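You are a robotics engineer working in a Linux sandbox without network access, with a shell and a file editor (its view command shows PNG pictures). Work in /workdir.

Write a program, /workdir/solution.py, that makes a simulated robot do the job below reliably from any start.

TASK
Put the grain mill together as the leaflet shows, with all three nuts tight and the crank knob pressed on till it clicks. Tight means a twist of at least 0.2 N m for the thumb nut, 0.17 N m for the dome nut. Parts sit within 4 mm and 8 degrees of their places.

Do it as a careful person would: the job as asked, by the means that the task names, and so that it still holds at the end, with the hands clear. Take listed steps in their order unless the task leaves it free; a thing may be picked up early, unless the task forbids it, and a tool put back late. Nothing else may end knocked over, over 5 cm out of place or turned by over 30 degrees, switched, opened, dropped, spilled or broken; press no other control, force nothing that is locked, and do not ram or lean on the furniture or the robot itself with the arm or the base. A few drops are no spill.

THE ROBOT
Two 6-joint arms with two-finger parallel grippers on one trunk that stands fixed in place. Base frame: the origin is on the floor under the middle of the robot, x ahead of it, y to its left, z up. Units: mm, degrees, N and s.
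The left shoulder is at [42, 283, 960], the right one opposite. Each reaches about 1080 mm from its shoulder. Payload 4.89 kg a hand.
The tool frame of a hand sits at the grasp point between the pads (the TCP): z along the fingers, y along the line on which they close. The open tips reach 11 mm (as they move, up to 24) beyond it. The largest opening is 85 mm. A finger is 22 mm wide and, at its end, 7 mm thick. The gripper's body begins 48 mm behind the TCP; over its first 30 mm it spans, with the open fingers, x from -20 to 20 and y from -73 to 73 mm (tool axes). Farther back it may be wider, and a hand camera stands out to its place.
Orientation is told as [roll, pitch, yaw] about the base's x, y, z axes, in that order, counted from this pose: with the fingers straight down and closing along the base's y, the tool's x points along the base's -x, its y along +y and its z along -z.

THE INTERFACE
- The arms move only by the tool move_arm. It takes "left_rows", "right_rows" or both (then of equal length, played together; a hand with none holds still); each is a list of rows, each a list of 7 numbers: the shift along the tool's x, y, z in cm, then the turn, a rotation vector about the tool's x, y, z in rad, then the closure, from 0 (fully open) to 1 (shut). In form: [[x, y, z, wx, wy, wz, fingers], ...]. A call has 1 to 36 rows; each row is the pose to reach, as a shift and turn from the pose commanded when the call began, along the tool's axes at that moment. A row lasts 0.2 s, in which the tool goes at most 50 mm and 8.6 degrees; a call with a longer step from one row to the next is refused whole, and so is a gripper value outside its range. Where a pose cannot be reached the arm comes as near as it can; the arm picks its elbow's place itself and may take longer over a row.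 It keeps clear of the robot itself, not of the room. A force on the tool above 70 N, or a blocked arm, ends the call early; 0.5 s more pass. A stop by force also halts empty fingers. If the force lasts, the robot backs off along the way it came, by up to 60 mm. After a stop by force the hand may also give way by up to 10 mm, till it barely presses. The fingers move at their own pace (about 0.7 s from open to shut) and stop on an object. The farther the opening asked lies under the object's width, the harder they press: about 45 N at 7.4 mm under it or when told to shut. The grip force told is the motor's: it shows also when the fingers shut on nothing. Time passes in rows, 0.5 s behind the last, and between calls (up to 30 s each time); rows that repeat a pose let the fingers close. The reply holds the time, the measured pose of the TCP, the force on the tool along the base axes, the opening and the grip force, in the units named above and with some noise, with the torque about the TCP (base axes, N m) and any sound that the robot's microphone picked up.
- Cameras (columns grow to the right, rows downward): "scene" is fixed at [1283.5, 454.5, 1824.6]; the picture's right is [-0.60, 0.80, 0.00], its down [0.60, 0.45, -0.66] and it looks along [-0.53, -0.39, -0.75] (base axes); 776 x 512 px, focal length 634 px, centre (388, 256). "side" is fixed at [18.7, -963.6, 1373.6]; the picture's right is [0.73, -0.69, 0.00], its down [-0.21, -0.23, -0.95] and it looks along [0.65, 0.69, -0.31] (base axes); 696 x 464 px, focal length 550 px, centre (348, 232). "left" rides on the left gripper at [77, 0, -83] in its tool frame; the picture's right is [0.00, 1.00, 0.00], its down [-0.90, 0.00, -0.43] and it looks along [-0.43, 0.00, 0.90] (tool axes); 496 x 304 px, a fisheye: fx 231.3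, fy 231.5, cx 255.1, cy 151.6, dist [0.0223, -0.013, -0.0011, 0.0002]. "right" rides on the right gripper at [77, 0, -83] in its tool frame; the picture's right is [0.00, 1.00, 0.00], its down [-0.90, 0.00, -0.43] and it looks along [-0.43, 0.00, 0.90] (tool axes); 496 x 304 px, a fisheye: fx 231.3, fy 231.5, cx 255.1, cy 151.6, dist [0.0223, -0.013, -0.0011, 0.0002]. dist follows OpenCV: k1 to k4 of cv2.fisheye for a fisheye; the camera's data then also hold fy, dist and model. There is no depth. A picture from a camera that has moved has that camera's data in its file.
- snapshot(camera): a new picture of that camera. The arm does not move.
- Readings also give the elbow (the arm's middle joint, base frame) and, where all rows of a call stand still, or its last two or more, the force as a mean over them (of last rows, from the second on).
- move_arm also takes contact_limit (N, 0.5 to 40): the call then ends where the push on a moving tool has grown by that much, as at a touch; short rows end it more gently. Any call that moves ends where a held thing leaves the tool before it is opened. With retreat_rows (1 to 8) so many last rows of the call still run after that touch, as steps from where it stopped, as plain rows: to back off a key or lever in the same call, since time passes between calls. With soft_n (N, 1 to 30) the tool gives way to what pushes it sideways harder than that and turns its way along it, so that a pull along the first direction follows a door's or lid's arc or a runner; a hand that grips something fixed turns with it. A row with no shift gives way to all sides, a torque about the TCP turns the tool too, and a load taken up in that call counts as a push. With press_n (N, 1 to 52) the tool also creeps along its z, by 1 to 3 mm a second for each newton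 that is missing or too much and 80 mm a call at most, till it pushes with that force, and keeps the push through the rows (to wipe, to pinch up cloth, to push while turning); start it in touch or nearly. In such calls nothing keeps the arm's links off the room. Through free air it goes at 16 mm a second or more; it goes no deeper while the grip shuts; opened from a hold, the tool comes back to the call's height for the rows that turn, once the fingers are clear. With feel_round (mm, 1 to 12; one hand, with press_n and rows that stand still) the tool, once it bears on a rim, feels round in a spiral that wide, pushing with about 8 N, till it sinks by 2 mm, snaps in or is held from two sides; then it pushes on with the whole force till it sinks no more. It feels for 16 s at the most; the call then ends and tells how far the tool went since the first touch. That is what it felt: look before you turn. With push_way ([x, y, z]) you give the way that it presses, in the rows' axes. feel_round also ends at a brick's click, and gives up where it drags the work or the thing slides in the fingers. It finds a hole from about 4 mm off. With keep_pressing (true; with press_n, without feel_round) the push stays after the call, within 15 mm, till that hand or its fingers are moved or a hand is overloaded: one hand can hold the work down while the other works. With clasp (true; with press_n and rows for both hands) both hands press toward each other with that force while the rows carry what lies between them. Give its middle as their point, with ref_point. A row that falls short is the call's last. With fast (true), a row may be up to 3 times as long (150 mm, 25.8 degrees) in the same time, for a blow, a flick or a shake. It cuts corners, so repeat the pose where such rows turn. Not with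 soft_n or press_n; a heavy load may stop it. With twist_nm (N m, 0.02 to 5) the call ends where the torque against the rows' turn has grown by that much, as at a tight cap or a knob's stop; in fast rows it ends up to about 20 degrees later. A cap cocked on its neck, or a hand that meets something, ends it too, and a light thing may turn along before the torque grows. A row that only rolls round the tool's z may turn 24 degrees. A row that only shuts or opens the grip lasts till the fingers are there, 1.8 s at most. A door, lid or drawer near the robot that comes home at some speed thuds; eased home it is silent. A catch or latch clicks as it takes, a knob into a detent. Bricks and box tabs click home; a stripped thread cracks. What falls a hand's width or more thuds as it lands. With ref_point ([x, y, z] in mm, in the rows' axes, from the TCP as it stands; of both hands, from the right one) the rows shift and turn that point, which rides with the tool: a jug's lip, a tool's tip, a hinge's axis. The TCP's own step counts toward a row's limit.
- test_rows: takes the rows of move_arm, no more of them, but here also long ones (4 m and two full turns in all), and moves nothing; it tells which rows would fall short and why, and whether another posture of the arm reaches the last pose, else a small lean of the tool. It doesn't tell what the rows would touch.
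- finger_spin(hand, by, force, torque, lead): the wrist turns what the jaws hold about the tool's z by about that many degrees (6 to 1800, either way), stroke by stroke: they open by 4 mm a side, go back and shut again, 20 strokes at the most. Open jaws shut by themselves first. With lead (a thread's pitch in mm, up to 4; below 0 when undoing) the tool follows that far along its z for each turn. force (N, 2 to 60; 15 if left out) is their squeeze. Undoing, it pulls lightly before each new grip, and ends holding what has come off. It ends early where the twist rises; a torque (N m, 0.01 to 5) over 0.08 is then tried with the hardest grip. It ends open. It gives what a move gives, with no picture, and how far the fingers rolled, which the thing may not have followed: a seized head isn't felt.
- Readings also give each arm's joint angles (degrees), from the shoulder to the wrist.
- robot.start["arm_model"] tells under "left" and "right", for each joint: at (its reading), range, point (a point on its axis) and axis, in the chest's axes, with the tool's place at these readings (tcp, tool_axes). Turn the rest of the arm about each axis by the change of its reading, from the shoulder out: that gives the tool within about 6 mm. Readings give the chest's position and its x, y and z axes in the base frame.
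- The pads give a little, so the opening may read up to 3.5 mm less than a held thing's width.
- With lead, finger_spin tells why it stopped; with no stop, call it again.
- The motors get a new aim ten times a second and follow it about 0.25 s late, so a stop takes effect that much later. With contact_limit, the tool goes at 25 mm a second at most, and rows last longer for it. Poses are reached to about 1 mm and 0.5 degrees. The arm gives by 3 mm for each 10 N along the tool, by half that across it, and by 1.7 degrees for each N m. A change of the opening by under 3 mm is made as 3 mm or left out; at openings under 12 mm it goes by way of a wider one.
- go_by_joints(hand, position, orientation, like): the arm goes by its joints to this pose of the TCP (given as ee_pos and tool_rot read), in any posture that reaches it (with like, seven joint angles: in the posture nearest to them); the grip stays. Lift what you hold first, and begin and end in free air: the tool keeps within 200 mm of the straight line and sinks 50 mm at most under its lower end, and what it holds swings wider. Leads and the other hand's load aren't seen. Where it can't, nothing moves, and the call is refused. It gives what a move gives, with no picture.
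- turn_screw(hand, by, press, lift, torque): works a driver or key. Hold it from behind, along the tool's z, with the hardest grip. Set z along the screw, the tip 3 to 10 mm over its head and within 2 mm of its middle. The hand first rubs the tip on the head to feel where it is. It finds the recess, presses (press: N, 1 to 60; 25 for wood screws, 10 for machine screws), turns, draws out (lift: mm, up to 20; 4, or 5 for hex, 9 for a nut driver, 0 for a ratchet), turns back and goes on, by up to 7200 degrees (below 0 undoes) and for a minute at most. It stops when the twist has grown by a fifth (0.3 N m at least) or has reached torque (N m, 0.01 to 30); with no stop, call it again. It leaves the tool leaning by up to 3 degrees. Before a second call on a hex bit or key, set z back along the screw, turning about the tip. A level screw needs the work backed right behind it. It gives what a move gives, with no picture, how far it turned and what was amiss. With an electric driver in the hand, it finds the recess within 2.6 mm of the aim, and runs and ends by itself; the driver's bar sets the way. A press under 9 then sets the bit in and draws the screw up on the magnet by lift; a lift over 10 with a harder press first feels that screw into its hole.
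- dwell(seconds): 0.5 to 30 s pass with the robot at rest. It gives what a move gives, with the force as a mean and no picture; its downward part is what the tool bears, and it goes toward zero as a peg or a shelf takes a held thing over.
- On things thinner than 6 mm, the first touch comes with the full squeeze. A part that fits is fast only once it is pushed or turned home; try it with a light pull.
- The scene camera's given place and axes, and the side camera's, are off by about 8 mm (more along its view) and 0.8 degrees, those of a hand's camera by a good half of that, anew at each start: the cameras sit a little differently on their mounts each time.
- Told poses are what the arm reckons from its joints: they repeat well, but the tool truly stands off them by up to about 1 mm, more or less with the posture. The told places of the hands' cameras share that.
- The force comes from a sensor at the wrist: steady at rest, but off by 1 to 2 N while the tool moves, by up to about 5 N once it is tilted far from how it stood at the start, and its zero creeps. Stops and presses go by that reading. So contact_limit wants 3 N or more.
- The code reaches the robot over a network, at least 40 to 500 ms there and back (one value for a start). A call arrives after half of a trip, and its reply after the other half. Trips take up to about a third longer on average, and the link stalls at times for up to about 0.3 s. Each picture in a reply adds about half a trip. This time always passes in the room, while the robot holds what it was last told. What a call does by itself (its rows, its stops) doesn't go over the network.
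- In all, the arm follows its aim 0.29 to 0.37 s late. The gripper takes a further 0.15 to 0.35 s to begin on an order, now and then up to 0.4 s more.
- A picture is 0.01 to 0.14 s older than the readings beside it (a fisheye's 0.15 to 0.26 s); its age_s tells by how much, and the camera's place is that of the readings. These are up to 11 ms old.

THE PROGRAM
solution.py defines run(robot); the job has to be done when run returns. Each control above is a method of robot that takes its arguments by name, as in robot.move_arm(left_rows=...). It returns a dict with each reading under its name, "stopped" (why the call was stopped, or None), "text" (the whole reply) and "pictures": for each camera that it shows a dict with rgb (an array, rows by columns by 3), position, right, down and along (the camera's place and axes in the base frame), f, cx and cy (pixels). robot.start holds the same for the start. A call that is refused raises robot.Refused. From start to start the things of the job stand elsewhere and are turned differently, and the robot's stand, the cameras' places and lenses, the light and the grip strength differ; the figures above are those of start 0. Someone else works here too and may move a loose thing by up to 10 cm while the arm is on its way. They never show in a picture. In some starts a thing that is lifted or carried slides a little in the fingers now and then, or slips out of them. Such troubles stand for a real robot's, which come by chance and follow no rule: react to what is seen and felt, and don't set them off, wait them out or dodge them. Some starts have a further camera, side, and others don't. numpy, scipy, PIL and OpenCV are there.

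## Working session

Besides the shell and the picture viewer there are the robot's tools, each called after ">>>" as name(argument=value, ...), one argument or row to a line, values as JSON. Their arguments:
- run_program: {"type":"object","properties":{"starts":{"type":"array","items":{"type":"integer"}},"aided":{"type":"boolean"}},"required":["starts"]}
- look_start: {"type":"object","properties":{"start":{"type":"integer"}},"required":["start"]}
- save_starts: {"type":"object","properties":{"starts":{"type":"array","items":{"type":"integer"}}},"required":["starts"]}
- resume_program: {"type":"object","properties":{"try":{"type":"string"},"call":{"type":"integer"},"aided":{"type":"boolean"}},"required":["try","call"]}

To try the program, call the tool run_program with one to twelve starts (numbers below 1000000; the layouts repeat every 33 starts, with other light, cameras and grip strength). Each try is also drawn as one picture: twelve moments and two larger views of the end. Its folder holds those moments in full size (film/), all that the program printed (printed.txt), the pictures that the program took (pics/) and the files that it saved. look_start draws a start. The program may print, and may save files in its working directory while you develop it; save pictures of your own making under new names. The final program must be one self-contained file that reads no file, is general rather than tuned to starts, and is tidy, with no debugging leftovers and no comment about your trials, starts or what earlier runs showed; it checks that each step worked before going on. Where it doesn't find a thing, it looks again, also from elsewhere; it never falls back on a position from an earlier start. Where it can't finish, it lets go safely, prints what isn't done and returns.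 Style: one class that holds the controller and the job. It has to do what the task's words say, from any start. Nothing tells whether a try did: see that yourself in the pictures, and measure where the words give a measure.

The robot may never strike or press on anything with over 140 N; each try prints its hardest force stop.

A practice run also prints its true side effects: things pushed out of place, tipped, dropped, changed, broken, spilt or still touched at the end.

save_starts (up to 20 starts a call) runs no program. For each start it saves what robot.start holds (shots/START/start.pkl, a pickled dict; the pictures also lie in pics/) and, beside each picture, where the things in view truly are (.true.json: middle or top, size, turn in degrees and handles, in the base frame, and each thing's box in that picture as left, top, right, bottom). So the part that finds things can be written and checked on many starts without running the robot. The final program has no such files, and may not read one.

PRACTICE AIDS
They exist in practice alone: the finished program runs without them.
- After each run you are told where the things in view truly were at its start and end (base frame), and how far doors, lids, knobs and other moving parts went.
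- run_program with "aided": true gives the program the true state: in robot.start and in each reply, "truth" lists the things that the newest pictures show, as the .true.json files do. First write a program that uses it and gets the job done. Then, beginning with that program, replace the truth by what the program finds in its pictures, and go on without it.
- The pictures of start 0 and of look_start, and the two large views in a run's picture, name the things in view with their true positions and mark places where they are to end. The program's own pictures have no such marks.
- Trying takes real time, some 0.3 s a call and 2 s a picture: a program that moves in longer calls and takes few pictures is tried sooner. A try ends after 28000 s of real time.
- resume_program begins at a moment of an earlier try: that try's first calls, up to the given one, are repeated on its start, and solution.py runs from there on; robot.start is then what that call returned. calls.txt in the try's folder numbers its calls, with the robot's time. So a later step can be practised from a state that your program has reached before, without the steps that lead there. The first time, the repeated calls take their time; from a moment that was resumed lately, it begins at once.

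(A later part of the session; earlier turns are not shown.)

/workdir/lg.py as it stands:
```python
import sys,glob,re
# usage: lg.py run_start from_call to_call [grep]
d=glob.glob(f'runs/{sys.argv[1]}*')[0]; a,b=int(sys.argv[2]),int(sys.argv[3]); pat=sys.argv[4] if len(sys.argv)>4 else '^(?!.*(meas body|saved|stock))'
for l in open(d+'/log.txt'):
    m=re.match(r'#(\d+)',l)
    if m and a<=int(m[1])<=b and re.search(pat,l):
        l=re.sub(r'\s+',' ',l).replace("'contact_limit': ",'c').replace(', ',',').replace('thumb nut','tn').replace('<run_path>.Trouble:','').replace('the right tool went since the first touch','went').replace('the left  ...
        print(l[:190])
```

```bash
cd /workdir && cat src/b_parts.py src/d_fit.py src/x_dev.py
```

```text
# ---------------------------------------------------------------- the parts
# A part's frame has its origin under its middle, z up as it sits in the mill.

def side_grips(width, floors, leans, rim=-9, walls=(0,), shift=0.0, along=(0,), yaws=(0,), cost=0):
    """Grips across a part, or on its wall, with the pads' lowest corner at one of the floors.

    What stands round the seat reaches up to rim, so from a lower grip the part has to drop home.
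    A shift toward the hand keeps the pads off the ground where the part lies on its side."""
    grips = []
    for (rank, floor), lean, wall, x, yaw in product(enumerate(floors), leans, walls, along, yaws):
        matrix = rot_z(yaw) @ rot_y(lean) @ DOWN
        focus = rot_z(yaw) @ vec(shift * np.sign(lean), wall, floor + 11 * (abs(matrix[2, 0]) + abs(matrix[2, 2])))
        grips.append(Record(pose=(focus + rot_z(yaws[0])[:, 0] * x - matrix[:, 2] * (tip_reach(width) - 11), matrix), width=width,
                            drop=max(rim + 1.5 - floor, 0), cost=cost + abs(lean) / 15 + 2 * rank + shift / 2))
    return grips


def lying_grips(width, length):
    """More grips on a round part that lies on its side: on its two ends, or across it from its foot."""
    matrices = [np.column_stack([(0, side, 0), (0, 0, side), (1, 0, 0)]) for side in (1.0, -1.0)]
    ends = [Record(pose=(vec(width / 4 - tip_reach(length), 0, length / 2), matrix), width=length, drop=0, cost=3)
            for matrix in matrices]
    return ends + side_grips(width, [max(length - 27, length / 2 - 15)], (110, 125, -110, -125), shift=width / 5, cost=-5)


def round_kind(radius, height, width, grips, hollow=0, play=14, reversible=False):
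    size = min(radius / 2, 6)
    rings = [circle(radius - size, z, int(radius / size * 3)) for z in (size, height - size)]
    balls = np.column_stack([np.vstack(rings), np.full(2 * len(rings[0]), size * 1.2)])
    spins = np.arange(0.0, 360, 15)
    return Record(width=width, play=play, grips=grips, spins=spins, fits=spins, balls=balls, height=height,
                  spare_grips=lying_grips(width, height) if radius < 20 else [],
                  solids=[box((0, 0, 0), (0, 0, height), radius, hollow)], round=True, reversible=reversible)


def box(low, high, radius=0, hollow=0):
    low, high = vec(*low), vec(*high)
    return Record(centre=(low + high) / 2, half=(high - low) / 2, radius=radius, hollow=hollow)


def boxy_kind(solids, width, grips, spins, play=14, fits=None, spare_grips=()):
    balls = []
    for solid in solids:
        axes = [np.linspace(-half, half, int(half / 10) + 2) if half else [0] for half in solid.half]
        points = np.stack(np.meshgrid(*axes), -1).reshape(-1, 3)
        balls += [(*(solid.centre + point), solid.radius + 1) for point in points]
    return Record(width=width, play=play, grips=grips, spins=vec(*spins), fits=vec(*fits or spins), balls=np.array(balls),
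                  spare_grips=spare_grips, solids=solids, round=False, reversible=False,
                  height=max(solid.centre[2] + solid.half[2] for solid in solids))


def part_blocks(kind, pose):
    blocks = []
    for solid in kind.solids:
        centre, axis = carried(pose, solid.centre[None])[0], pose[1][:, 2]
        top = centre[2] + abs(pose[1][2]) @ solid.half + solid.radius * np.linalg.norm(axis[:2])
        along = pose[1][:, 0] if solid.half[0] else axis
        yaw = np.degrees(np.arctan2(along[1], along[0]))
        half = abs(rot_z(-yaw) @ pose[1])[:2] @ solid.half
        if solid.radius and abs(axis[2]) < 0.5:
            blocks.append(block(centre, top, half + vec(abs(axis[2]), 1) * solid.radius, yaw))
        else:
            blocks.append(block(centre, top, half, yaw, solid.radius, solid.hollow))
    return blocks


POST = 62.0
PIN = 90.0
SQUARE = (0, 90, 180, 270)
LEANS = (0, -15, 15, -25, 30, 45, 60)
STEEP = (45, -45, 60, 35, 75, 90)
KINDS = {
    "body": boxy_kind([box((-72, -72, 0), (72, 72, 75), 3)] + [box((x, 0, 75), (x, 0, 197), 4) for x in (-POST, POST)],
                      8, [], [0]),
    "bed stone": round_kind(35, 20, 70, side_grips(70, [4, 9], LEANS), play=15),
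    "spring": round_kind(12, 20, 23, side_grips(23, [10], LEANS, 20) + side_grips(23, [6], STEEP, 20, shift=5.5),
                         reversible=True),
    "runner stone": round_kind(35, 22, 70, side_grips(70, [4, 9], LEANS), play=15),
    "spindle": boxy_kind([box((0, 0, 0), (0, 0, 177), 5.5)], 10, side_grips(10, [128], (0, -30, 30, -45, 45, 60)),
                         SQUARE, play=24),
    "feed cone": round_kind(15, 22, 30, side_grips(30, [2], (-20, -25, -30, 30, 45, 60)) + side_grips(30, [1], STEEP, shift=3)),
    "casing": round_kind(50, 50, 10, side_grips(10, [41], (-45, -30, 30, 45, 60), 42, (-45, 45)), 40, play=14),
    "hopper": round_kind(54, 57, 5, side_grips(5, [47], (-45, -30, -20, 20, 30, 45), walls=(-53, 53)), 50, play=12),
    "bridge": boxy_kind([box((-62, 0, 0), (62, 0, 10), 13)], 26,
                        side_grips(26, [1.5], (0, -15, 15), along=(-31, 31), yaws=(0, 180))
                        + side_grips(26, [-2, 1], (-45, -30, 30, 45), along=(-15, 0, 15), yaws=(0, 180)), (0, 180)),
    "thumb nut": round_kind(13, 15, 25.5, side_grips(25.5, [3, 0], LEANS) + side_grips(25.5, [0], STEEP, shift=4.5)),
    "bushing": round_kind(12, 19, 23, side_grips(23, [9], LEANS, 9) + side_grips(23, [4.5], STEEP, 9, shift=5.5)),
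    "collar": round_kind(10, 20, 19.5, side_grips(19.5, [4, 9], LEANS) + side_grips(19.5, [2], STEEP, shift=7),
                         reversible=True),
    "crank": boxy_kind([box((0, 0, 0), (PIN, 0, 8), 11), box((PIN, 0, 8), (PIN, 0, 30), 4)], 22,
                       side_grips(22, [-1.5, 1], (0, -15, 15, -30, 30, -45, 45), along=(30, 45), yaws=(0, 180))
                       + side_grips(22, [0], (0, -30, 30), along=(23, 62), yaws=(0, 180), cost=4), (0,), fits=SQUARE,
                       spare_grips=side_grips(8, [11], (0, -25, 25), along=(PIN,), yaws=SQUARE)),
    "dome nut": round_kind(12, 21, 23.5, side_grips(23.5, [3, 0], LEANS) + side_grips(23.5, [-1], STEEP, shift=5.5)),
    "knob": round_kind(15, 47, 30, side_grips(30, [23], LEANS) + side_grips(30, [20], STEEP, shift=3)),
    "tray": boxy_kind([box((-48, -46.5, 0), (48, 76.5, 40)), box((-56, -56.5, 0), (56, -46.5, 46)),
                       box((0, -69, 0), (0, -60, 31), 8)], 5,
                      side_grips(5, [11], (0, -15, 15, -30, 30), walls=(-45.6, 45.6), along=(-12,), yaws=(90, -90)),
                      (0,), play=20),
}
PART_KINDS = {name: name for name in KINDS if name != "thumb nut"}
PART_KINDS.update({"first thumb nut": "thumb nut", "second thumb nut": "thumb nut"})

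# What else stands there: its place from the small board's middle, and the room that it takes up.
FIXTURES = {
    "small board": Record(place=vec(0, 0, 0), solids=[
        box((-88, -103, 0), (88, 103, 8), 12), box((-25, -38, 0), (-25, -38, 20), 4),
        box((-43, 27, 0), (-39, 102, 18), 3), box((32, 27, 0), (36, 102, 18), 3)]),
    "long board": Record(place=vec(10, 570, 0), solids=[
        box((-88, -218, 0), (88, 218, 8), 12), box((45, -70, 0), (75, -40, 38))]),
    "scale": Record(place=vec(140, 5, 0), solids=[
        box((13, -69, 0), (200, 69, 21), 15), box((24, -53, 0), (24, -53, 30), 12),
        box((6, 415, 0), (260, 900, 48)), box((35, 260, 0), (260, 900, 150))]),
    "sponge": Record(place=vec(180, 185, 0), solids=[box((-48, -33, 0), (48, 33, 34))]),
    "leaflet": Record(place=vec(12, -121, 0), solids=[
        box((back - 4, -432, 0), (200, 5, 1.54 * back + 16)) for back in range(0, 170, 10)]),
}


def step(name, on, seat, gates, mouth=None, around=40, keyed=False, rise=None):
    """A step of the leaflet: the part goes to a seat on another, through narrow places at these heights over it.

    It comes in from rise over the seat, which is measured by what shows around its mouth.
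    A keyed part has a square at its last narrow place."""
    return Record(name=name, on=on, seat=placed(*seat), gates=vec(*gates), around=around, keyed=keyed,
                  mouth=vec(*mouth or (0, 0, KINDS[on].height)), rise=rise or max(gates) + 8)


STEPS = {each.name: each for each in [
    step("bed stone", "body", (0, 0, 75), (8,), (0, 0, 75), 110),
    step("spring", "bed stone", (0, 0, 0), (20,)),
    step("runner stone", "body", (0, 0, 95), (8,), (0, 0, 75), 110),
    step("spindle", "runner stone", (0, 0, -37), (59, 18), keyed=True),
    step("feed cone", "spindle", (0, 0, 59), (118, 104, 96)),
    step("casing", "body", (0, 0, 75), (42,), (0, 0, 75), 110, rise=170),
    step("hopper", "casing", (0, 0, 43), (18, 7), around=55, rise=127),
    step("bridge", "body", (0, 0, 175), (60, 22), around=75),
    step("first thumb nut", "body", (POST, 0, 192.5), (4.5,), (POST, 0, 197)),
    step("second thumb nut", "body", (-POST, 0, 192.5), (4.5,), (-POST, 0, 197)),
    step("bushing", "spindle", (0, 0, 118), (59, 45, 37, 9)),
    step("collar", "spindle", (0, 0, 137), (40, 26, 18)),
    step("crank", "spindle", (0, 0, 157), (20, 6), keyed=True),
    step("dome nut", "spindle", (0, 0, 171.3), (5.7,)),
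    step("knob", "crank", (PIN, 0, 10), (20,), (PIN, 0, 30)),
    step("tray", "body", (0, -84, 11.4), (0,), (0, -75, 40), 90),
]}

# A nut's pitch, its height when down, the twist that it gets, and the opening with which fingertips bear on its top.
THUMB_THREAD = Record(pitch=1.25, home=185, twist=0.28, opening=0, bearing=15)
THREADS = {"first thumb nut": THUMB_THREAD, "second thumb nut": THUMB_THREAD,
           "dome nut": Record(pitch=1.0, home=223, twist=0.25, opening=17, bearing=18)}
TRAY_HOME = placed(0, -28.5, 10)


# ---------------------------------------------------------------- fitting shapes to views

PROBES = np.arange(-10, 11) / 2
FAINT = 0.35


def edge_matches(shape, pose, view, eye, spread):
    """For each edge point that shows: its place, its normal per pixel, the picture's edge's offset and strength."""
    points, directions, shown = outline(shape, seen_from(pose, eye[0])[None])
    points, directions = carried(pose, points[shown]), directions[shown] @ pose[1].T
    whole = len(points)
    if whole:
        clear = sample(view.clear, to_pixels(view.lens, eye, points)[None], cv2.INTER_NEAREST)[0] > 0
        points, directions = points[clear], directions[clear]
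    if len(points) < 4:
        return None
    rays = points - eye[0]
    pixel = np.linalg.norm(rays, axis=1, keepdims=True) / view.lens.focal[0]
    normals = unit(np.cross(rays, directions))
    probes = points[:, None] + (normals * pixel)[:, None] * PROBES[:, None] * max(spread / 2, 1)
    along = (unit(np.cross(normals, rays)) * pixel)[:, None]
    before, middle, after = (sample(view.shade, to_pixels(view.lens, eye, probes + k * along), cv2.INTER_CUBIC)
                             for k in (-1, 0, 1))
    colours = (before + middle + after) / 3
    slope = np.linalg.norm(colours[:, 2:] - colours[:, :-2], axis=-1)
    drift = np.linalg.norm(after - before, axis=-1)[:, 2:-2] / 2
    left, peak, right = slope[:, :-2], slope[:, 1:-1], slope[:, 2:]
    offsets = (PROBES[2:-2] + (right - left) / 4 / np.maximum(2 * peak - left - right, 1e-6)) * max(spread / 2, 1)
    strength = np.where((peak >= left) & (peak > right), peak ** 2 / (peak ** 2 + 3 * drift ** 2 + FAINT ** 2), 0)
    best = (strength * peak ** 0.3 * np.exp(-0.5 * (offsets / spread) ** 2)).argmax(1)[:, None]
    offsets, strength = (np.take_along_axis(a, best, 1)[:, 0] for a in (offsets, strength))
    return Record(points=points, normals=normals / pixel, offsets=np.where(strength > 0, offsets, 0), strength=strength,
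                  share=len(points) / whole)


def hover_height(shape, pose, ground):
    """How far a shape floats over the ground's blocks; below zero, how far it is sunk into them."""
    aside, above = block_offsets(ground, carried(pose, shape.cloud))
    return np.clip(0, above[aside < 1.5].min(), above[aside < -1.5].min())


def resting_offset(shape, matrix):
    """Where a shape's origin is, from a spot on the ground, when it rests on that spot turned so."""
    return np.append(-(matrix @ shape.centre)[:2], -(shape.cloud @ matrix[2]).min())


def fit(shape, pose, sights, slack, anchor=None, ground=None, spreads=(2.5, 2, 1.5, 1, 1)):
    """Moves a shape till its edges lie on those of the views, given as pairs (view, eye).

    Slack tells how far (3 shifts, 3 turns) the pose may stray from the anchor, or from resting on the ground."""
    anchor = anchor or pose
    centre, matrix = pose[0] + pose[1] @ shape.centre, pose[1]
    home = anchor[0] + anchor[1] @ shape.centre
    stiffness = np.diag(1 / vec(*slack) ** 2)
    for spread in spreads:
        matches = [edge_matches(shape, (centre - matrix @ shape.centre, matrix), view, eye, spread) for view, eye in sights]
        matches = [match for match in matches if match]
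        if not matches:
            break
        rows = np.vstack([np.hstack([m.normals, np.radians(np.cross(m.points - centre, m.normals))]) for m in matches])
        offsets = np.concatenate([m.offsets for m in matches])
        trust = np.concatenate([m.strength * min(1, 50 / len(m.points)) for m in matches]) / 0.4 ** 2
        if ground is not None:
            home[2] = centre[2] - hover_height(shape, (centre - matrix @ shape.centre, matrix), ground)
        pull = stiffness @ np.append(home - centre, turn_of(anchor[1] @ matrix.T))
        step = np.zeros(6)
        for width in (spread, spread / 1.5, spread / 2):
            weighted = rows.T * trust / (1 + ((offsets - rows @ step) / width) ** 2)
            step = np.linalg.solve(weighted @ rows + stiffness, weighted @ offsets + pull)
        centre, matrix = centre + step[:3], turn(step[3:]) @ matrix
    return centre - matrix @ shape.centre, matrix


def edge_score(shape, pose, sights):
    """The share of a shape's edges that the views bear out."""
    matches = [m for m in (edge_matches(shape, pose, view, eye, 1) for view, eye in sights) if m]
    return (sum(m.share * np.mean(m.strength * np.exp(-0.5 * (m.offsets / 0.7) ** 2)) for m in matches)
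            / (sum(m.share for m in matches) + 0.1))


# ======================= DEV ONLY =======================
import pickle, time, os, traceback
TRUTH_NAMES = {'mill body':'body','mill spring':'spring','mill spindle':'spindle','stone casing':'casing','grain hopper':'hopper','mill bridge':'bridge','bronze bushing':'bushing','nylon collar':'collar','mill crank':'crank','flour tray':'tray','crank knob':'knob'}
def r1(v,d=1): return np.round(np.asarray(v,float),d).tolist()
class Dev(MillJob):
    calls=0; out=None; trace=[]; metas=[]; seen={}; piece=0; saved=0; depth=0
    def __init__(self, robot, closure=None):
        if 'left_ee_pos' not in robot.start or robot.start.get('time_s',1)>0:
            st=dict(robot.dwell(seconds=.5)); st['pictures']={h:robot.snapshot(camera=h)['pictures'][h] for h in SIDE}; self.calls=3
            class Proxy:
                start=st
                def __getattr__(s,k): return getattr(real,k)
            real,robot=robot,Proxy()
        super().__init__(robot); self.closure.update(closure or {})
    def note(self,*a):
        if Dev.out is None: Dev.out=open('log.txt','w')
        print(f"#{self.calls} t{self.state['time_s']:.0f}",*a,file=Dev.out,flush=True)
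    def command(self, control, **a):
        try:
            return super().command(control, **a)
        except self.robot.Refused as e:
            self.note('REFUSED',e); raise
        finally:
            self.calls+=1; s=self.state
            self.trace.append((self.calls,control,a,{k:v for k,v in s.items() if k not in('pictures','truth')}))
            hs=[h for h in SIDE if h+'_rows' in a]; opts={k:v for k,v in a.items() if 'rows' not in k and k!='push_way'}
            ex=self.extra()
            if opts or s['stopped'] or ex:
                for h in hs:
                    where=seen_from(self.body.pose,self.held_pose(h)[0] if self.held[h] else self.pose(h)[0]) if self.body.pose else self.pose(h)[0]
                    self.note('    ',h[0],opts,r1(where),'F',r1(s[h+'_force']),'Mz',s[h+'_moment'][2],'op',s[h+'_opening'],s[h+'_grasp_force'],'q',round(s[h+'_joint angles'][-1]),(s['stopped'] or '').split(';')[0].replace('stopped in row','STOP').replace(' hand): the force on the tool changed by as much as was asked',')')[:90],ex)
    def extra(self):
        return ' | '.join(l for l in self.state['text'].split('\n') if l.strip() and not any(l.startswith(k) for k in('time','left','right','chest','stopped')))[:200]
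    def truth(self, r):
        out={}
        for t in r['truth'] if isinstance(r['truth'],list) else r['truth']['things']:
            n=TRUTH_NAMES.get(t['name'],t['name'])
            if n=='thumb nut': n='second thumb nut' if 'first thumb nut' in out else 'first thumb nut'
            out[n]=t
        return out
    def snapshot(self, hand):
        r=self.robot.snapshot(camera=hand); self.calls+=1; picture=r['pictures'][hand]
        v=new_view(picture, compose(told_eye(picture), inverse(self.told_mount[hand])), self.opening(hand))
        T=self.truth(r) if r.get('truth') else {}; self.seen.update(T); v.call=self.calls; h=self.held[hand]
        self.metas.append(dict(call=self.calls,hand=hand,lens=v.lens,tool=v.tool,opening=v.opening,truth=T,mount=self.mount.get(hand),piece=self.piece,
                               held=h and (h.part.name,h.pose),poses={n:(p.pose,p.seat) for n,p in self.parts.items()}))
        return v
    def err(self,name,pose):
        ts=[t for n,t in self.seen.items() if PART_KINDS.get(n)==PART_KINDS[name]]
        if not ts or pose is None: return ''
        c=point_of(pose,self.parts[name].shape.centre); t=min(ts,key=lambda t:np.linalg.norm(vec(*t['centre'])-c))
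        return f"err {r1(c-t['centre'])} tilt {slant(pose[1]):.0f}/{t['tilt']} yaw {yaw_of(pose[1]):.0f}/{t['yaw']:.0f}"
    def gauge(self, hold, view, mount):
        old=hold.gripped; super().gauge(hold,view,mount); c=hold.part.shape.centre
        self.note('  gauge' if hold.gripped is old else '  gauge SLID',r1(point_of(hold.pose,c)-point_of(old,c)),r1(turn_of(hold.pose[1]@old[1].T)),f'{hold.score:.2f}',self.err(hold.part.name,compose(view.tool,hold.pose)))
    def confirm(self, part, hand):
        ok=super().confirm(part,hand)
        self.note(' confirm',part.name,ok,len(part.views),f'{match_score(part.shape,part.pose,sights_of(part.views)):.2f}',self.err(part.name,part.pose)); return ok
    def hunt(self, part, last, attempt):
        super().hunt(part,last,attempt); self.note(' HUNT',part.name,attempt,self.err(part.name,part.pose))
    def reach_for(self, part, planner):
        p=super().reach_for(part,planner)
        self.note(' plan',planner.__name__,*(p and (p.hand,f'{p.score:.1f} cost {p.grip.cost:.1f} play {p.play} tilt {slant(compose(p.start,p.grip.pose)[1]@DOWN):.0f} drop {p.grip.drop}',self.err(part.name,part.pose)) or ['NONE'])); return p
    def is_caught(self,hand):
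        r=super().is_caught(hand); self.note('  caught',r,[r1(t[3][hand+'_ee_pos']) for t in self.trace[-3:]]); return r
    def still_there(self,plan):
        r=super().still_there(plan)
        if not r: self.note('  NOT THERE')
        return r
    def measure(self, part, views, slack, focus=None, spread=3, start=None):
        f=super().measure(part,views,slack,focus,spread,start)
        if spread==3 and (start is None or part is self.body or slack[0]==2.5):
            d=compose(inverse(part.pose),f.pose); self.note('  meas',part.name,'focus' if focus else '',len(views),f'{f.score:.2f}',r1(d[0]),r1(turn_of(d[1])),self.err(part.name,f.pose))
        return f
    def measure_spin(self, part, *a):
        super().measure_spin(part,*a); self.note(' spin',part.name,round(yaw_of(part.seat[1]),1),self.err(part.name,part.pose))
    def take_stock(self):
        super().take_stock()
        for n,p in self.parts.items(): self.note(' stock',n,p.pose is not None and r1(p.pose[0],0),self.err(n,p.pose))
    def come_clear(self):
        self.note('!!!! CLEAR',traceback.format_exc(limit=0).strip()[-150:]); super().come_clear()
    def attempt(self, action, *a):
        self.note('==',self.piece,action.__name__,*a,f'cpu {time.process_time():.0f}')
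        super().attempt(action,*a); self.piece+=1; self.save()
    def save(self):
        d={k:v for k,v in self.__dict__.items() if k not in('robot','state','parts','body','held')}
        d['poses']={n:(p.pose,p.seat) for n,p in self.parts.items()}
        pickle.dump(d,open(f'state_{self.piece}.pkl','wb')); self.note('   saved',self.piece,'at call',self.calls)
    def load(self, run, piece):
        import glob
        d=pickle.load(open(glob.glob(f'/workdir/runs/{run}*')[0]+f'/state_{piece}.pkl','rb'))
        for n,(pose,seat) in d.pop('poses').items(): self.parts[n].pose,self.parts[n].seat=pose,seat
        self.__dict__.update(d); self.skip=piece
    skip=0; until=99
    def pieces(self): return super().pieces()[self.skip:self.until]
    def dump(self):
        pickle.dump(self.metas,open('metas.pkl','wb')); pickle.dump(self.trace,open('trace.pkl','wb'))
```

```bash
cd /workdir && cat src/e_motion.py
```

```text
class Trouble(Exception):
    """A step did not work out."""


class MillJob:
    """Controls the arms and works through the leaflet."""

    def __init__(self, robot):
        self.robot = robot
        self.state = robot.start
        self.closure = {hand: closure_for(self.opening(hand)) for hand in SIDE}
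        self.aim = {hand: self.pose(hand) for hand in SIDE}
        self.aim_age = {hand: 1 for hand in SIDE}
        self.held = {hand: None for hand in SIDE}
        self.trail = {hand: [] for hand in SIDE}
        self.idle_force = {hand: 0.0 for hand in SIDE}
        self.told_mount = {hand: compose(inverse(self.pose(hand)), told_eye(robot.start["pictures"][hand])) for hand in SIDE}
        self.mount = {}
        self.parts = {name: Record(name=name, kind=KINDS[kind], look=LOOKS[kind], shape=SHAPES[kind], pose=None, seat=None,
                                   lost_at=None, perched=False, views=[], misses=[]) for name, kind in PART_KINDS.items()}
        self.body = self.parts["body"]
        self.fixtures = {}
        self.mill_lost = False
        self.undone = []

    # ------------------------------------------------------------ readings and moves

    def command(self, control, **arguments):
        """Makes a call and tells why it was stopped; a held part that is gone is trouble."""
        self.state = getattr(self.robot, control)(**arguments)
        for hand, hold in self.held.items():
            if hold and self.opening(hand) < hold.width - min(hold.width / 2, 9):
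                hold.part.pose, hold.part.lost_at, hold.part.views = None, self.held_pose(hand)[0], []
                self.held[hand] = None
                for each in SIDE:
                    self.track_aim(each)
                raise Trouble(f"the {hold.part.name} slipped out of the fingers")
        return self.state["stopped"]

    def pose(self, hand):
        angles = self.state[hand + "_tool_rot"]
        return vec(*self.state[hand + "_ee_pos"]), Rotation.from_euler("xyz", angles, degrees=True).as_matrix() @ DOWN

    def opening(self, hand):
        return self.state[hand + "_opening"]

    def force(self, hand):
        return vec(*self.state[hand + "_force"])

    def wrist(self, hand):
        return arm_posture(hand, self.aim[hand]).roll

    def held_pose(self, hand):
        return compose(self.pose(hand), self.held[hand].pose)

    def track_aim(self, hand, aim=None):
        """Keeps the pose that a hand is told to hold, from which its next rows count.

        The joints stick a little, so the readings scatter round that pose and are averaged into it."""
        position, matrix = self.pose(hand)
        if aim is None or self.miss(hand, aim) > 3:
            self.aim[hand], self.aim_age[hand] = (position, matrix), 1
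            return False
        self.aim_age[hand] = min(self.aim_age[hand] + 1, 5)
        gain = 1 / self.aim_age[hand]
        self.aim[hand] = aim[0] + gain * (position - aim[0]), aim[1] @ turn(gain * turn_of(aim[1].T @ matrix))
        return True

    def play(self, paths, **options):
        """Sends each hand along its stack of poses, a row for each; tells why it was stopped."""
        done, total = 0, len(next(iter(paths.values()))[0])
        while done < total:
            rows = {}
            for hand, (positions, matrices) in paths.items():
                shift, matrix = compose(inverse(self.aim[hand]), (positions[done:done + 36], matrices[done:done + 36]))
                rows[hand] = np.column_stack([shift / 10, np.radians(turn_of(matrix)),
                                              np.full(len(shift), self.closure[hand])])
            if any(np.linalg.norm(row[0, :3]) > 4.95 or np.linalg.norm(row[0, 3:6]) > 0.149 for row in rows.values()):
                return "fell short"
            wide = np.max([np.linalg.norm(row[:, 3:6], axis=1) for row in rows.values()], axis=0) > 2.9
            count = int(wide.argmax()) if wide.any() else len(wide)
            stopped = self.command("move_arm", **{hand + "_rows": row[:count].tolist() for hand, row in rows.items()},
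                                   **options)
            done += count
            for hand, (positions, matrices) in paths.items():
                last = done - 1
                if stopped:
                    last = np.linalg.norm(positions - self.pose(hand)[0], axis=1).argmin()
                    way = unit(positions[-1] - self.aim[hand][0])
                    self.track_aim(hand, (positions[last] + way * (way @ (self.pose(hand)[0] - positions[last])),
                                          matrices[last]))
                else:
                    self.track_aim(hand, (positions[last], matrices[last]))
            if stopped:
                return stopped
        return None

    @staticmethod
    def paced(ways, rest):
        """Turns ways (positions, matrices, mm per row) into rows that start and end gently."""
        clocks = {}
        for hand, (positions, matrices, pace) in ways.items():
            angles = np.linalg.norm(turn_of(np.swapaxes(matrices[:-1], 1, 2) @ matrices[1:]), axis=1)
            costs = np.maximum(np.linalg.norm(np.diff(positions, axis=0), axis=1) / pace, angles / 7.5)
            clocks[hand] = np.append(0, np.cumsum(costs + 1e-6))
        longest = max(clock[-1] for clock in clocks.values())
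        if longest < 1:
            speeds = [1] + [0] * rest
        else:
            speeds = [0.5] + [1] * int(np.ceil(longest - 1.2)) + [0.5, 0.2] + [0] * rest
        share = np.cumsum(speeds) / np.sum(speeds)
        paths = {}
        for hand, (positions, matrices, _) in ways.items():
            place = np.interp(share * clocks[hand][-1], clocks[hand], np.arange(len(positions)))
            index = np.minimum(place.astype(int), len(positions) - 2)
            part = (place - index)[:, None]
            step = turn_of(np.swapaxes(matrices[index], 1, 2) @ matrices[index + 1])
            paths[hand] = (positions[index] + part * (positions[index + 1] - positions[index]),
                           matrices[index] @ turn(part * step))
        return paths

    def glide(self, goals, pace=25.0, rest=1, **options):
        """Moves the hands on straight lines, at pace mm per row."""
        ways = {hand: (np.array([self.aim[hand][0], goal[0]]), np.array([self.aim[hand][1], goal[1]]), pace)
                for hand, goal in goals.items()}
        return self.play(self.paced(ways, rest), **options)

    def shift(self, hand, by, pace=25.0, **options):
        position, matrix = self.aim[hand]
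        return self.glide({hand: (position + by, matrix)}, pace, **options)

    def miss(self, hand, goal):
        position, matrix = self.pose(hand)
        return np.linalg.norm(position - goal[0]) + np.linalg.norm(turn_of(matrix.T @ goal[1]))

    def settle(self, hand, goal):
        """Takes out what a long move leaves between a hand and its goal."""
        if self.miss(hand, goal) > 1.4:
            self.glide({hand: goal}, 10)

    def set_jaws(self, hands, opening):
        self.closure.update({hand: closure_for(opening) for hand in hands})
        self.command("move_arm", **{hand + "_rows": [[0] * 6 + [self.closure[hand]]] * 2 for hand in hands})

    def roll(self, hand, angle, step, pitch=0.0, **options):
        """Rolls the tool about its z, by step degrees a row, following a thread of this pitch."""
        angles = np.linspace(0, angle, int(abs(angle) / step) + 2)[1:]
        rows = [[0, 0, pitch * each / 3600, 0, 0, np.radians(each), self.closure[hand]] for each in angles]
        stopped = self.command("move_arm", **{hand + "_rows": rows}, **options)
        self.track_aim(hand)
        return stopped

    def press(self, hand, force, rows, **options):
        """Pushes straight down with a steady force."""
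        self.bear_along(hand, force, (np.array([self.aim[hand][0]] * rows), np.array([self.aim[hand][1]] * rows)), **options)

    def bear_along(self, hand, force, poses, **options):
        """Follows level poses while pushing straight down; the wrist's sensor reads some force in free air, too."""
        self.play({hand: poses}, press_n=float(np.clip(force + self.idle_force[hand], 1, 52)),
                  push_way=(-self.aim[hand][1].T @ UP).tolist(), **options)
        self.aim[hand] = raised(self.aim[hand], self.pose(hand)[0][2] - self.aim[hand][0][2])

    # ------------------------------------------------------------ free travel

    def blocks(self, without=()):
        """Everything that stands in the hands' way."""
        held = [hold.part.name for hold in self.held.values() if hold]
        blocks = [COUNTER_BLOCK] + [each for name, pose in self.fixtures.items() for each in part_blocks(FIXTURES[name], pose)]
        for part in self.parts.values():
            if part.pose is not None and part.name not in held and part.name not in without:
                blocks += part_blocks(part.kind, part.pose)
        return np.array(blocks)

    def tool_balls(self, hand):
        """The gripper as it is now, and what it holds."""
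        hold = self.held[hand]
        balls = gripper_balls(np.clip(self.opening(hand), 0, FULL_OPENING))
        if hold:
            return np.vstack([balls, np.column_stack([carried(hold.pose, hold.part.kind.balls[:, :3]),
                                                      hold.part.kind.balls[:, 3]])])
        return np.vstack([balls, gripper_balls(FULL_OPENING * (1 - self.closure[hand]))])

    def leg(self, hand, start, goal):
        """A way from pose to pose over everything between, upright at both ends; None if out of reach."""
        (yaw, tilt), (end_yaw, end_tilt) = split_turn(start[1] @ DOWN), split_turn(goal[1] @ DOWN)
        blocks, balls = self.blocks(), self.tool_balls(hand)
        length = np.linalg.norm((goal[0] - start[0])[:2])
        for spin in sorted(wrap(end_yaw - yaw) + vec(0, 360, -360), key=abs):
            effort = length + 2 * abs(spin) + 2 * np.linalg.norm(end_tilt - tilt)
            share = np.linspace(0, 1, int(effort / 10) + 2)
            matrices = turn(tilt + np.outer(share, end_tilt - tilt)) @ rot_z(yaw + share * spin) @ DOWN
            positions = start[0] + np.outer(share, goal[0] - start[0])
            roll = arm_posture(hand, (positions, matrices)).roll
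            if abs(np.diff(roll)).max() > 90:
                continue
            centres, radii = hand_balls(hand, (positions, matrices), balls)
            for margin in (28, 18, 10, 5):
                heights = positions[:, 2] + np.maximum(lift_needed(blocks, centres, radii + margin), 0)
                heights = (heights - effort * abs(share[:, None] - share)).max(1)
                heights = np.minimum(np.maximum.accumulate(heights), np.maximum.accumulate(heights[::-1])[::-1])
                way = np.column_stack([positions[:, :2], heights])
                if reach_margin(hand, (way, matrices)).min() > min(reach_margin(hand, start), 0) - 3:
                    pace = np.concatenate([[22], np.full(len(share) - 1, 42 if margin > 15 else 20), [22]])
                    return np.vstack([start[0], way, goal[0]]), np.concatenate([[start[1]], matrices, [goal[1]]]), pace
        return None

    def route(self, hand, goal):
        """A way to the goal: direct, or else by a pose that the hand came from or by a neutral one."""
        way = self.leg(hand, self.aim[hand], goal)
        for via in [*self.trail[hand][:-3:-1], (vec(520, 120 * SIDE[hand], 1200), DOWN)]:
            first = way is None and self.leg(hand, self.aim[hand], via)
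            second = first and self.leg(hand, via, goal)
            if second:
                way = [np.concatenate([a, b[skip:]]) for a, b, skip in zip(first, second, (1, 1, 0))]
        return way

    def travel(self, goals, rest=1):
        """Brings the hands to their goals through free air."""
        for _ in range(3):
            ways = {hand: self.route(hand, goal) for hand, goal in goals.items()}
            if any(way is None for way in ways.values()):
                raise Trouble("no free way to a pose")
            for hand in goals:
                self.trail[hand].append(self.aim[hand])
            stopped = self.play(self.paced(ways, rest))
            if stopped and stopped != "fell short" and "left the tool" not in stopped:
                raise Trouble("stopped on the way: " + stopped)
            if all(self.miss(hand, goal) < 9 for hand, goal in goals.items()):
                return
        raise Trouble("a pose was not reached")

    def park(self, hand):
        if self.miss(hand, PARKED[hand]) > 30:
            self.travel({hand: PARKED[hand]}, rest=0)

    # ------------------------------------------------------------ planning grips

    def room(self, hand, poses, openings, blocks):
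        """Least distance between the gripper and the blocks; the tips may come 4 mm nearer."""
        balls = [gripper_balls(opening) for opening in openings]
        for ball in balls:
            ball[:12, 3] -= 4
        centres, radii = hand_balls(hand, poses, np.vstack(balls))
        blocks = blocks[block_offsets(blocks, poses[0].mean(0))[0] < 330]
        return np.concatenate([gaps(blocks, centres[k:k + 64], radii).min(-1) for k in range(0, len(centres), 64)])

    def rate(self, hand, poses, openings, blocks, rise, allowed=True):
        """Scores tool poses by the room round the gripper and the reach up to rise over them."""
        reach = np.minimum(reach_margin(hand, poses), reach_margin(hand, raised(poses, rise)))
        score = np.full(len(reach), -np.inf)
        fine = (reach > 0) & (abs(poses[1][:, 2, 1]) < 0.45) & (poses[1][:, 2, 2] < 0.1) & allowed
        if fine.any():
            room = self.room(hand, (poses[0][fine], poses[1][fine]), openings, blocks)
            score[fine] = np.where(room > 2, 7 - 60 / np.clip(room, 1, 12) - 120 / np.minimum(reach[fine] + 10, 60), -np.inf)
        return score

    def seat_of(self, step):
        return compose(self.parts[step.on].pose, step.seat)

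    def plan_grip(self, part, goals, rise, grips):
        """The best hand, grip and goal to take a part from where it lies, coming in from rise over the goal."""
        kind, best = part.kind, None
        blocks = self.blocks(without=[part.name])
        pose = levelled(part.pose) if kind.round else part.pose
        starts = spun([pose, compose(pose, (kind.height * UP, DOWN))] if kind.reversible else [pose], kind.spins)
        for grip, hand, play in product(sorted(grips, key=lambda grip: grip.cost), SIDE, (kind.play, 7)):
            cost = grip.cost + (kind.play - play) / 2
            if best and best.score > -cost:
                continue
            takes, puts = compose(starts, grip.pose), compose(raised(goals, grip.drop), grip.pose)
            take = self.rate(hand, takes, (grip.width, grip.width + play), blocks, 50) - strain(takes[1])
            if take.max() == -np.inf:
                continue
            for matrix in part.misses:
                take -= 15 * (np.einsum("nij,ij->n", takes[1], matrix) > 2.8)
            put = self.rate(hand, puts, (grip.width, grip.width + 8), blocks, rise)
            roll = arm_posture(hand, takes).roll[:, None], arm_posture(hand, puts).roll
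            score = take[:, None] + put - cost - (abs(roll[0] - roll[1]) + abs(roll[0]) / 2) / 120
            i, j = np.unravel_index(score.argmax(), score.shape)
            if score[i, j] > (best.score if best else -np.inf):
                best = Record(part=part, score=score[i, j], hand=hand, grip=grip, play=play,
                              start=(starts[0][i], starts[1][i]), goal=(goals[0][j], goals[1][j]))
        return best

    def plan_step(self, part):
        step = STEPS[part.name]
        return self.plan_grip(part, spun([self.seat_of(step)], part.kind.fits), step.rise + 2, part.kind.grips)

    def free_places(self, part):
        """A few flat places near a part with much room round them."""
        board, blocks = self.fixtures["small board"][0], self.blocks(without=[part.name])
        spots = board + np.stack(np.meshgrid(np.arange(-70, 41, 10), np.arange(-240, 800, 10), [0]), -1).reshape(-1, 3)
        ring = spots[:, None] + circle(min(part.shape.size / 2 + 12, 45), 0, 8)
        floors = np.where(block_offsets(blocks, ring)[0] < 0, blocks[:, -1], 0).max(-1)
        spots[:, 2] = floors.max(1)
        room = np.where(blocks[:, -1] > spots[:, 2:] + 0.1, block_offsets(blocks, spots)[0], 99).min(1) - part.shape.size / 2
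        fine = (spots[:, 2] < MAT + 2) & (np.ptp(floors, axis=1) < 1) & (room > 12)
        score = np.where(fine, np.minimum(room, 45) - np.linalg.norm(spots - part.pose[0], axis=1) / 25, -np.inf)
        places = []
        while len(places) < 3 and score.max() > -np.inf:
            places.append(spots[score.argmax()])
            score[np.linalg.norm(spots - places[-1], axis=1) < 90] = -np.inf
        return places

    def plan_move(self, part):
        """A grip that takes a part to a free place, upright or else lying, from where it can go to its seat."""
        kind, places, step = part.kind, self.free_places(part), STEPS[part.name]
        due = step.on == "body" or self.parts[step.on].seat is not None
        attitudes = [([np.eye(3)], kind.spins)] if kind.round else [(yaws(30), [0])]
        if kind.round and kind.spare_grips:
            attitudes.append((yaws(45, 271, 90) @ rot_y(90), (0, 180)))
        for matrices, spins in attitudes:
            goals = [(place + resting_offset(part.shape, matrix), matrix) for place in places for matrix in matrices]
            goals = [goal for goal in goals if not due or self.plan_step(Record(**{**vars(part), "pose": goal}))]
            plan = goals and self.plan_grip(part, spun(goals, spins), 40, [*kind.grips, *kind.spare_grips])
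            if plan:
                return plan
        return None
```

```bash
cd /workdir && grep -n "==\|CLEAR" runs/029_start7/log.txt | cut -c1-150; echo; grep -n "==\|CLEAR" runs/029_start12/log.txt | cut -c1-150
```

```text
1:#0 t0 == 0 take_stock cpu 1
20:#27 t68 == 1 find_front cpu 84
23:#29 t102 == 2 site_mill cpu 84
28:#42 t130 == 3 mount_part bed stone cpu 84
42:#62 t176 == 4 mount_part spring cpu 87
56:#81 t219 == 5 mount_part runner stone cpu 91
71:#100 t262 == 6 mount_part spindle cpu 94
85:#119 t302 == 7 mount_part feed cone cpu 96
100:#140 t358 == 8 mount_part casing cpu 98
105:#150 t383 !!!! CLEAR <run_path>.Trouble: the casing slipped out of the fingers
121:#178 t446 == 9 mount_part hopper cpu 104
136:#198 t496 == 10 mount_part bridge cpu 107
150:#218 t542 == 11 mount_thumb_nut first thumb nut False cpu 111
177:#263 t663 == 12 mount_thumb_nut second thumb nut True cpu 115
209:#322 t835 == 13 mount_thumb_nut first thumb nut True cpu 119
223:#349 t914 == 14 mount_part bushing cpu 121
238:#369 t961 == 15 mount_part collar cpu 124
252:#388 t1006 == 16 mount_part crank cpu 128
268:#409 t1049 == 17 mount_dome_nut cpu 132
273:#419 t1071 !!!! CLEAR <run_path>.Trouble: the dome nut slipped out of the fingers
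280:#446 t1150 !!!! CLEAR <run_path>.Trouble: the grip on the dome nut missed
302:#479 t1216 !!!! CLEAR <run_path>.Trouble: the dome nut is not in its seat
308:#502 t1287 !!!! CLEAR <run_path>.Trouble: there is no room to grip the dome nut
309:#503 t1294 !!!! CLEAR NoneType: None

1:#0 t0 == 0 take_stock cpu 1
20:#27 t71 == 1 find_front cpu 67
23:#30 t110 == 2 site_mill cpu 67
28:#43 t144 == 3 mount_part bed stone cpu 67
46:#79 t243 == 4 mount_part spring cpu 73
60:#99 t295 == 5 mount_part runner stone cpu 76
75:#120 t346 == 6 mount_part spindle cpu 79
89:#139 t387 == 7 mount_part feed cone cpu 81
104:#160 t449 == 8 mount_part casing cpu 83
119:#182 t504 == 9 mount_part hopper cpu 86
151:#218 t624 == 10 mount_part bridge cpu 91
165:#239 t679 == 11 mount_thumb_nut first thumb nut False cpu 95
193:#287 t820 == 12 mount_thumb_nut second thumb nut True cpu 98
225:#346 t1000 == 13 mount_thumb_nut first thumb nut True cpu 102
239:#372 t1072 == 14 mount_part bushing cpu 104
254:#393 t1129 == 15 mount_part collar cpu 107
268:#412 t1178 == 16 mount_part crank cpu 111
282:#432 t1222 == 17 mount_dome_nut cpu 115
337:#501 t1399 !!!! CLEAR <run_path>.Trouble: the dome nut is not in its seat
344:#553 t1559 !!!! CLEAR <run_path>.Trouble: there is no room to grip the dome nut
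347:#558 t1573 !!!! CLEAR <run_path>.Trouble: there is no room to grip the dome nut
350:#563 t1592 !!!! CLEAR <run_path>.Trouble: there is no room to grip the dome nut
351:#564 t1599 !!!! CLEAR NoneType: None
```

```bash
cd /workdir && python lg.py 029_start7 219 349 | cut -c1-150
```

```text
#222 t552 confirm first tn True 2 0.45 err [0.3,-0.0,-0.4] tilt 0/0 yaw 3/0 
#224 t557 plan plan_step right -5.9 cost 1.0 play 14 tilt 16 drop 0 err [0.3,-0.1,0.8] tilt 1/0 yaw 2/0 
#225 t560 r {c8} [302.3,-66.3,37.4] F [1.5,0.3,0.8] Mz -0.01 op 39.6 0.1 q -8 
#229 t567 gauge [0.2,0.0,0.2] [0.0,-0.2,-0.0] 0.61 err [0.8,-0.2,-0.5] tilt 0/0 yaw 30/27 
#231 t570 gauge [0.2,-0.0,0.2] [0.1,-0.0,-0.0] 0.62 err [0.3,0.4,-0.4] tilt 0/1 yaw 30/27 
#232 t573 r {c5} [61.9,0.6,192.4] F [0.4,0.0,0.6] Mz 0.02 op 25.9 22.5 q -12 STOP 11 (right) 
#235 t577 caught True [[641.9,-84.4,1136.9],[640.3,-85.8,1136.9],[640.4,-85.7,1136.9]] 
#240 t584 meas first tn 2 0.58 [-0.0,0.2,-0.1] [-1.6,-0.9,-0.0] err [0.2,-0.1,-0.3] tilt 2/0 yaw 29/27 
#242 t591 meas first tn 1 0.52 [0.7,0.5,0.0] [0.0,0.0,-0.0] err [1.8,0.2,-0.1] tilt 0/0 yaw 29/27 
#244 t595 r {c8} [61.6,0.5,221.1] F [0.3,0.6,0.4] Mz 0.02 op 35.3 0.0 q -155 
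#246 t601 r {'twist_nm': 0.16} [60.5,1.5,219.1] F [5.0,1.7,-0.2] Mz 0.05 op 25.9 22.7 q 160 
#248 t610 r {'twist_nm': 0.16} [61.5,0.7,219.3] F [1.5,-0.1,0.4] Mz 0.04 op 25.9 22.9 q 160 
#250 t619 r {'twist_nm': 0.16} [61.6,0.5,217.8] F [1.0,0.3,-0.1] Mz 0.03 op 25.9 22.6 q 160 
#252 t628 r {'twist_nm': 0.16} [61.6,0.6,216.3] F [0.5,0.2,-0.1] Mz 0.04 op 25.9 23.2 q 160 
#254 t637 r {'twist_nm': 0.16} [61.5,0.4,214.9] F [1.2,0.3,-0.3] Mz 0.06 op 25.9 22.6 q 160 
#256 t646 r {'twist_nm': 0.16} [61.8,0.2,213.9] F [0.1,-0.7,-0.5] Mz 0.04 op 25.9 22.5 q 160 
#258 t655 r {'twist_nm': 0.16} [60.9,0.9,213.3] F [1.0,0.2,0.3] Mz -0.12 op 25.9 22.9 q 157 STOP 15 (right hand): the torque grew by the amount asked 
#263 t663 meas first tn 2 0.46 [0.0,0.4,-2.5] [4.2,1.6,-0.0] err [0.9,-0.6,-2.2] tilt 4/0 yaw -91/-9 
#263 t663 == 12 mount_thumb_nut second tn True cpu 115 
#267 t672 confirm second tn True 2 0.47 err [-0.0,0.0,-0.8] tilt 0/0 yaw 3/166 
#269 t676 plan plan_step right -6.6 cost 1.0 play 14 tilt 15 drop 0 err [0.0,-0.0,0.8] tilt 0/0 yaw 3/166 
#270 t679 r {c8} [210.9,85.4,37.7] F [1.1,0.7,0.0] Mz 0.0 op 39.6 0.0 q -20 
#274 t686 gauge [0.3,0.1,0.3] [-0.0,-0.5,0.0] 0.53 err [0.1,0.4,-0.1] tilt 1/0 yaw 45/-174 
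#276 t689 gauge [0.3,0.1,0.3] [-0.0,-0.6,0.0] 0.55 err [0.2,0.3,0.2] tilt 0/1 yaw 46/-172 
#278 t693 r {c5} [-62.1,0.3,192.7] F [0.7,0.0,0.4] Mz 0.04 op 25.9 22.8 q -18 STOP 10 (right) 
#281 t697 caught True [[644.4,38.3,1137.4],[644.2,38.1,1137.4],[644.2,38.2,1137.4]] 
#286 t705 meas second tn 2 0.58 [1.0,-0.5,-1.4] [-1.2,-2.8,-0.0] err [0.9,0.6,-1.5] tilt 3/0 yaw 44/-173 
#289 t715 meas second tn 1 0.54 [-0.0,-1.2,-0.0] [0.0,-0.0,0.0] err [1.3,0.1,-0.2] tilt 0/0 yaw 45/-173 
#291 t719 l {c8} [-61.6,0.7,221.0] F [0.7,0.4,-0.3] Mz -0.01 op 34.9 0.0 q 155 
#293 t725 l {'twist_nm': 0.16} [-62.4,2.9,220.1] F [5.6,0.3,0.4] Mz 0.02 op 25.9 23.6 q -160 
#295 t734 l {'twist_nm': 0.16} [-62.1,1.9,218.6] F [2.3,2.2,-0.1] Mz 0.01 op 25.9 22.8 q -160 
#297 t744 l {'twist_nm': 0.16} [-62.0,2.1,217.5] F [2.8,2.7,0.1] Mz 0.02 op 25.9 22.8 q -160 
#299 t753 l {'twist_nm': 0.16} [-61.9,2.4,216.6] F [2.2,1.3,0.1] Mz 0.0 op 25.9 22.3 q -160 
#301 t762 l {'twist_nm': 0.16} [-61.7,1.9,215.7] F [2.5,1.7,1.1] Mz 0.01 op 25.9 22.3 q -160 
#303 t771 l {'twist_nm': 0.16} [-61.8,1.5,214.2] F [1.9,2.5,0.0] Mz 0.02 op 25.9 22.6 q -160 
#305 t781 l {'twist_nm': 0.16} [-61.3,0.6,213.6] F [1.0,0.8,-0.2] Mz -0.15 op 25.9 22.7 q -124 STOP 14 (left hand): the torque grew by the amount aske
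#307 t796 l {'twist_nm': 0.28} [-61.1,0.5,212.7] F [0.2,-0.1,-0.4] Mz 0.16 op 25.9 22.7 q -104 
#309 t811 l {'twist_nm': 0.28} [-61.0,0.4,211.9] F [-0.4,0.1,0.2] Mz 0.15 op 25.9 22.7 q -105 
#315 t823 l {c4} [-61.3,0.9,223.3] F [0.3,0.2,-0.1] Mz -0.01 op 0.0 18.7 q 120 STOP 11 (left) 
#316 t825 l {'press_n': 50.1,'keep_pressing': True} [-61.4,0.5,223.1] F [0.6,0.6,51.1] Mz 0.01 op 0.0 12.8 q 120 
#317 t826 l {'press_n': 50,'twist_nm': 0.28} [-61.1,1.3,223.0] F [-0.3,-1.1,3.5] Mz -0.01 op 0.0 18.1 q 116 STOP 3 (left hand): the torque grew by the
#322 t835 meas second tn 2 0.55 [-0.5,-0.3,-1.0] [1.2,1.3,-0.0] err [1.1,1.1,-0.7] tilt 2/0 yaw -91/169 
#322 t835 == 13 mount_thumb_nut first tn True cpu 119 
#326 t842 meas first tn 2 0.60 [0.2,0.4,-0.7] [1.6,-2.1,-0.0] err [0.9,0.7,-0.4] tilt 3/0 yaw -91/-10 
#330 t854 meas first tn 1 0.47 [-0.5,0.5,0.0] [-0.0,-0.0,0.0] err [2.2,0.5,0.4] tilt 0/0 yaw -91/-10 
#332 t858 r {c8} [60.9,0.3,212.9] F [0.6,0.8,0.0] Mz 0.02 op 35.6 0.2 q -155 
#334 t870 r {'twist_nm': 0.28} [61.7,-0.6,212.5] F [-2.4,-0.7,-0.1] Mz 0.19 op 25.9 23.0 q 105 
#336 t884 r {'twist_nm': 0.28} [61.5,-0.7,211.6] F [1.3,-0.6,-1.1] Mz 0.18 op 25.9 22.6 q 105 
#342 t897 r {c4} [61.2,-0.5,223.0] F [0.7,-0.2,0.3] Mz 0.02 op 0.0 18.6 q -120 STOP 11 (right) 
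#343 t898 r {'press_n': 50.1,'keep_pressing': True} [61.4,-0.9,222.8] F [0.4,-2.2,49.7] Mz 0.05 op 0.0 12.5 q -120 
#344 t905 r {'press_n': 50,'twist_nm': 0.28} [62.6,0.5,223.0] F [-1.1,1.1,3.5] Mz -0.03 op 0.0 18.7 q -62 STOP 16 (right hand): the torque grew by the
#349 t914 meas first tn 2 0.53 [-1.2,-0.2,-2.6] [-0.5,1.8,0.0] err [0.1,1.3,-2.3] tilt 2/0 yaw -91/-12 
#349 t914 == 14 mount_part bushing cpu 121 
```

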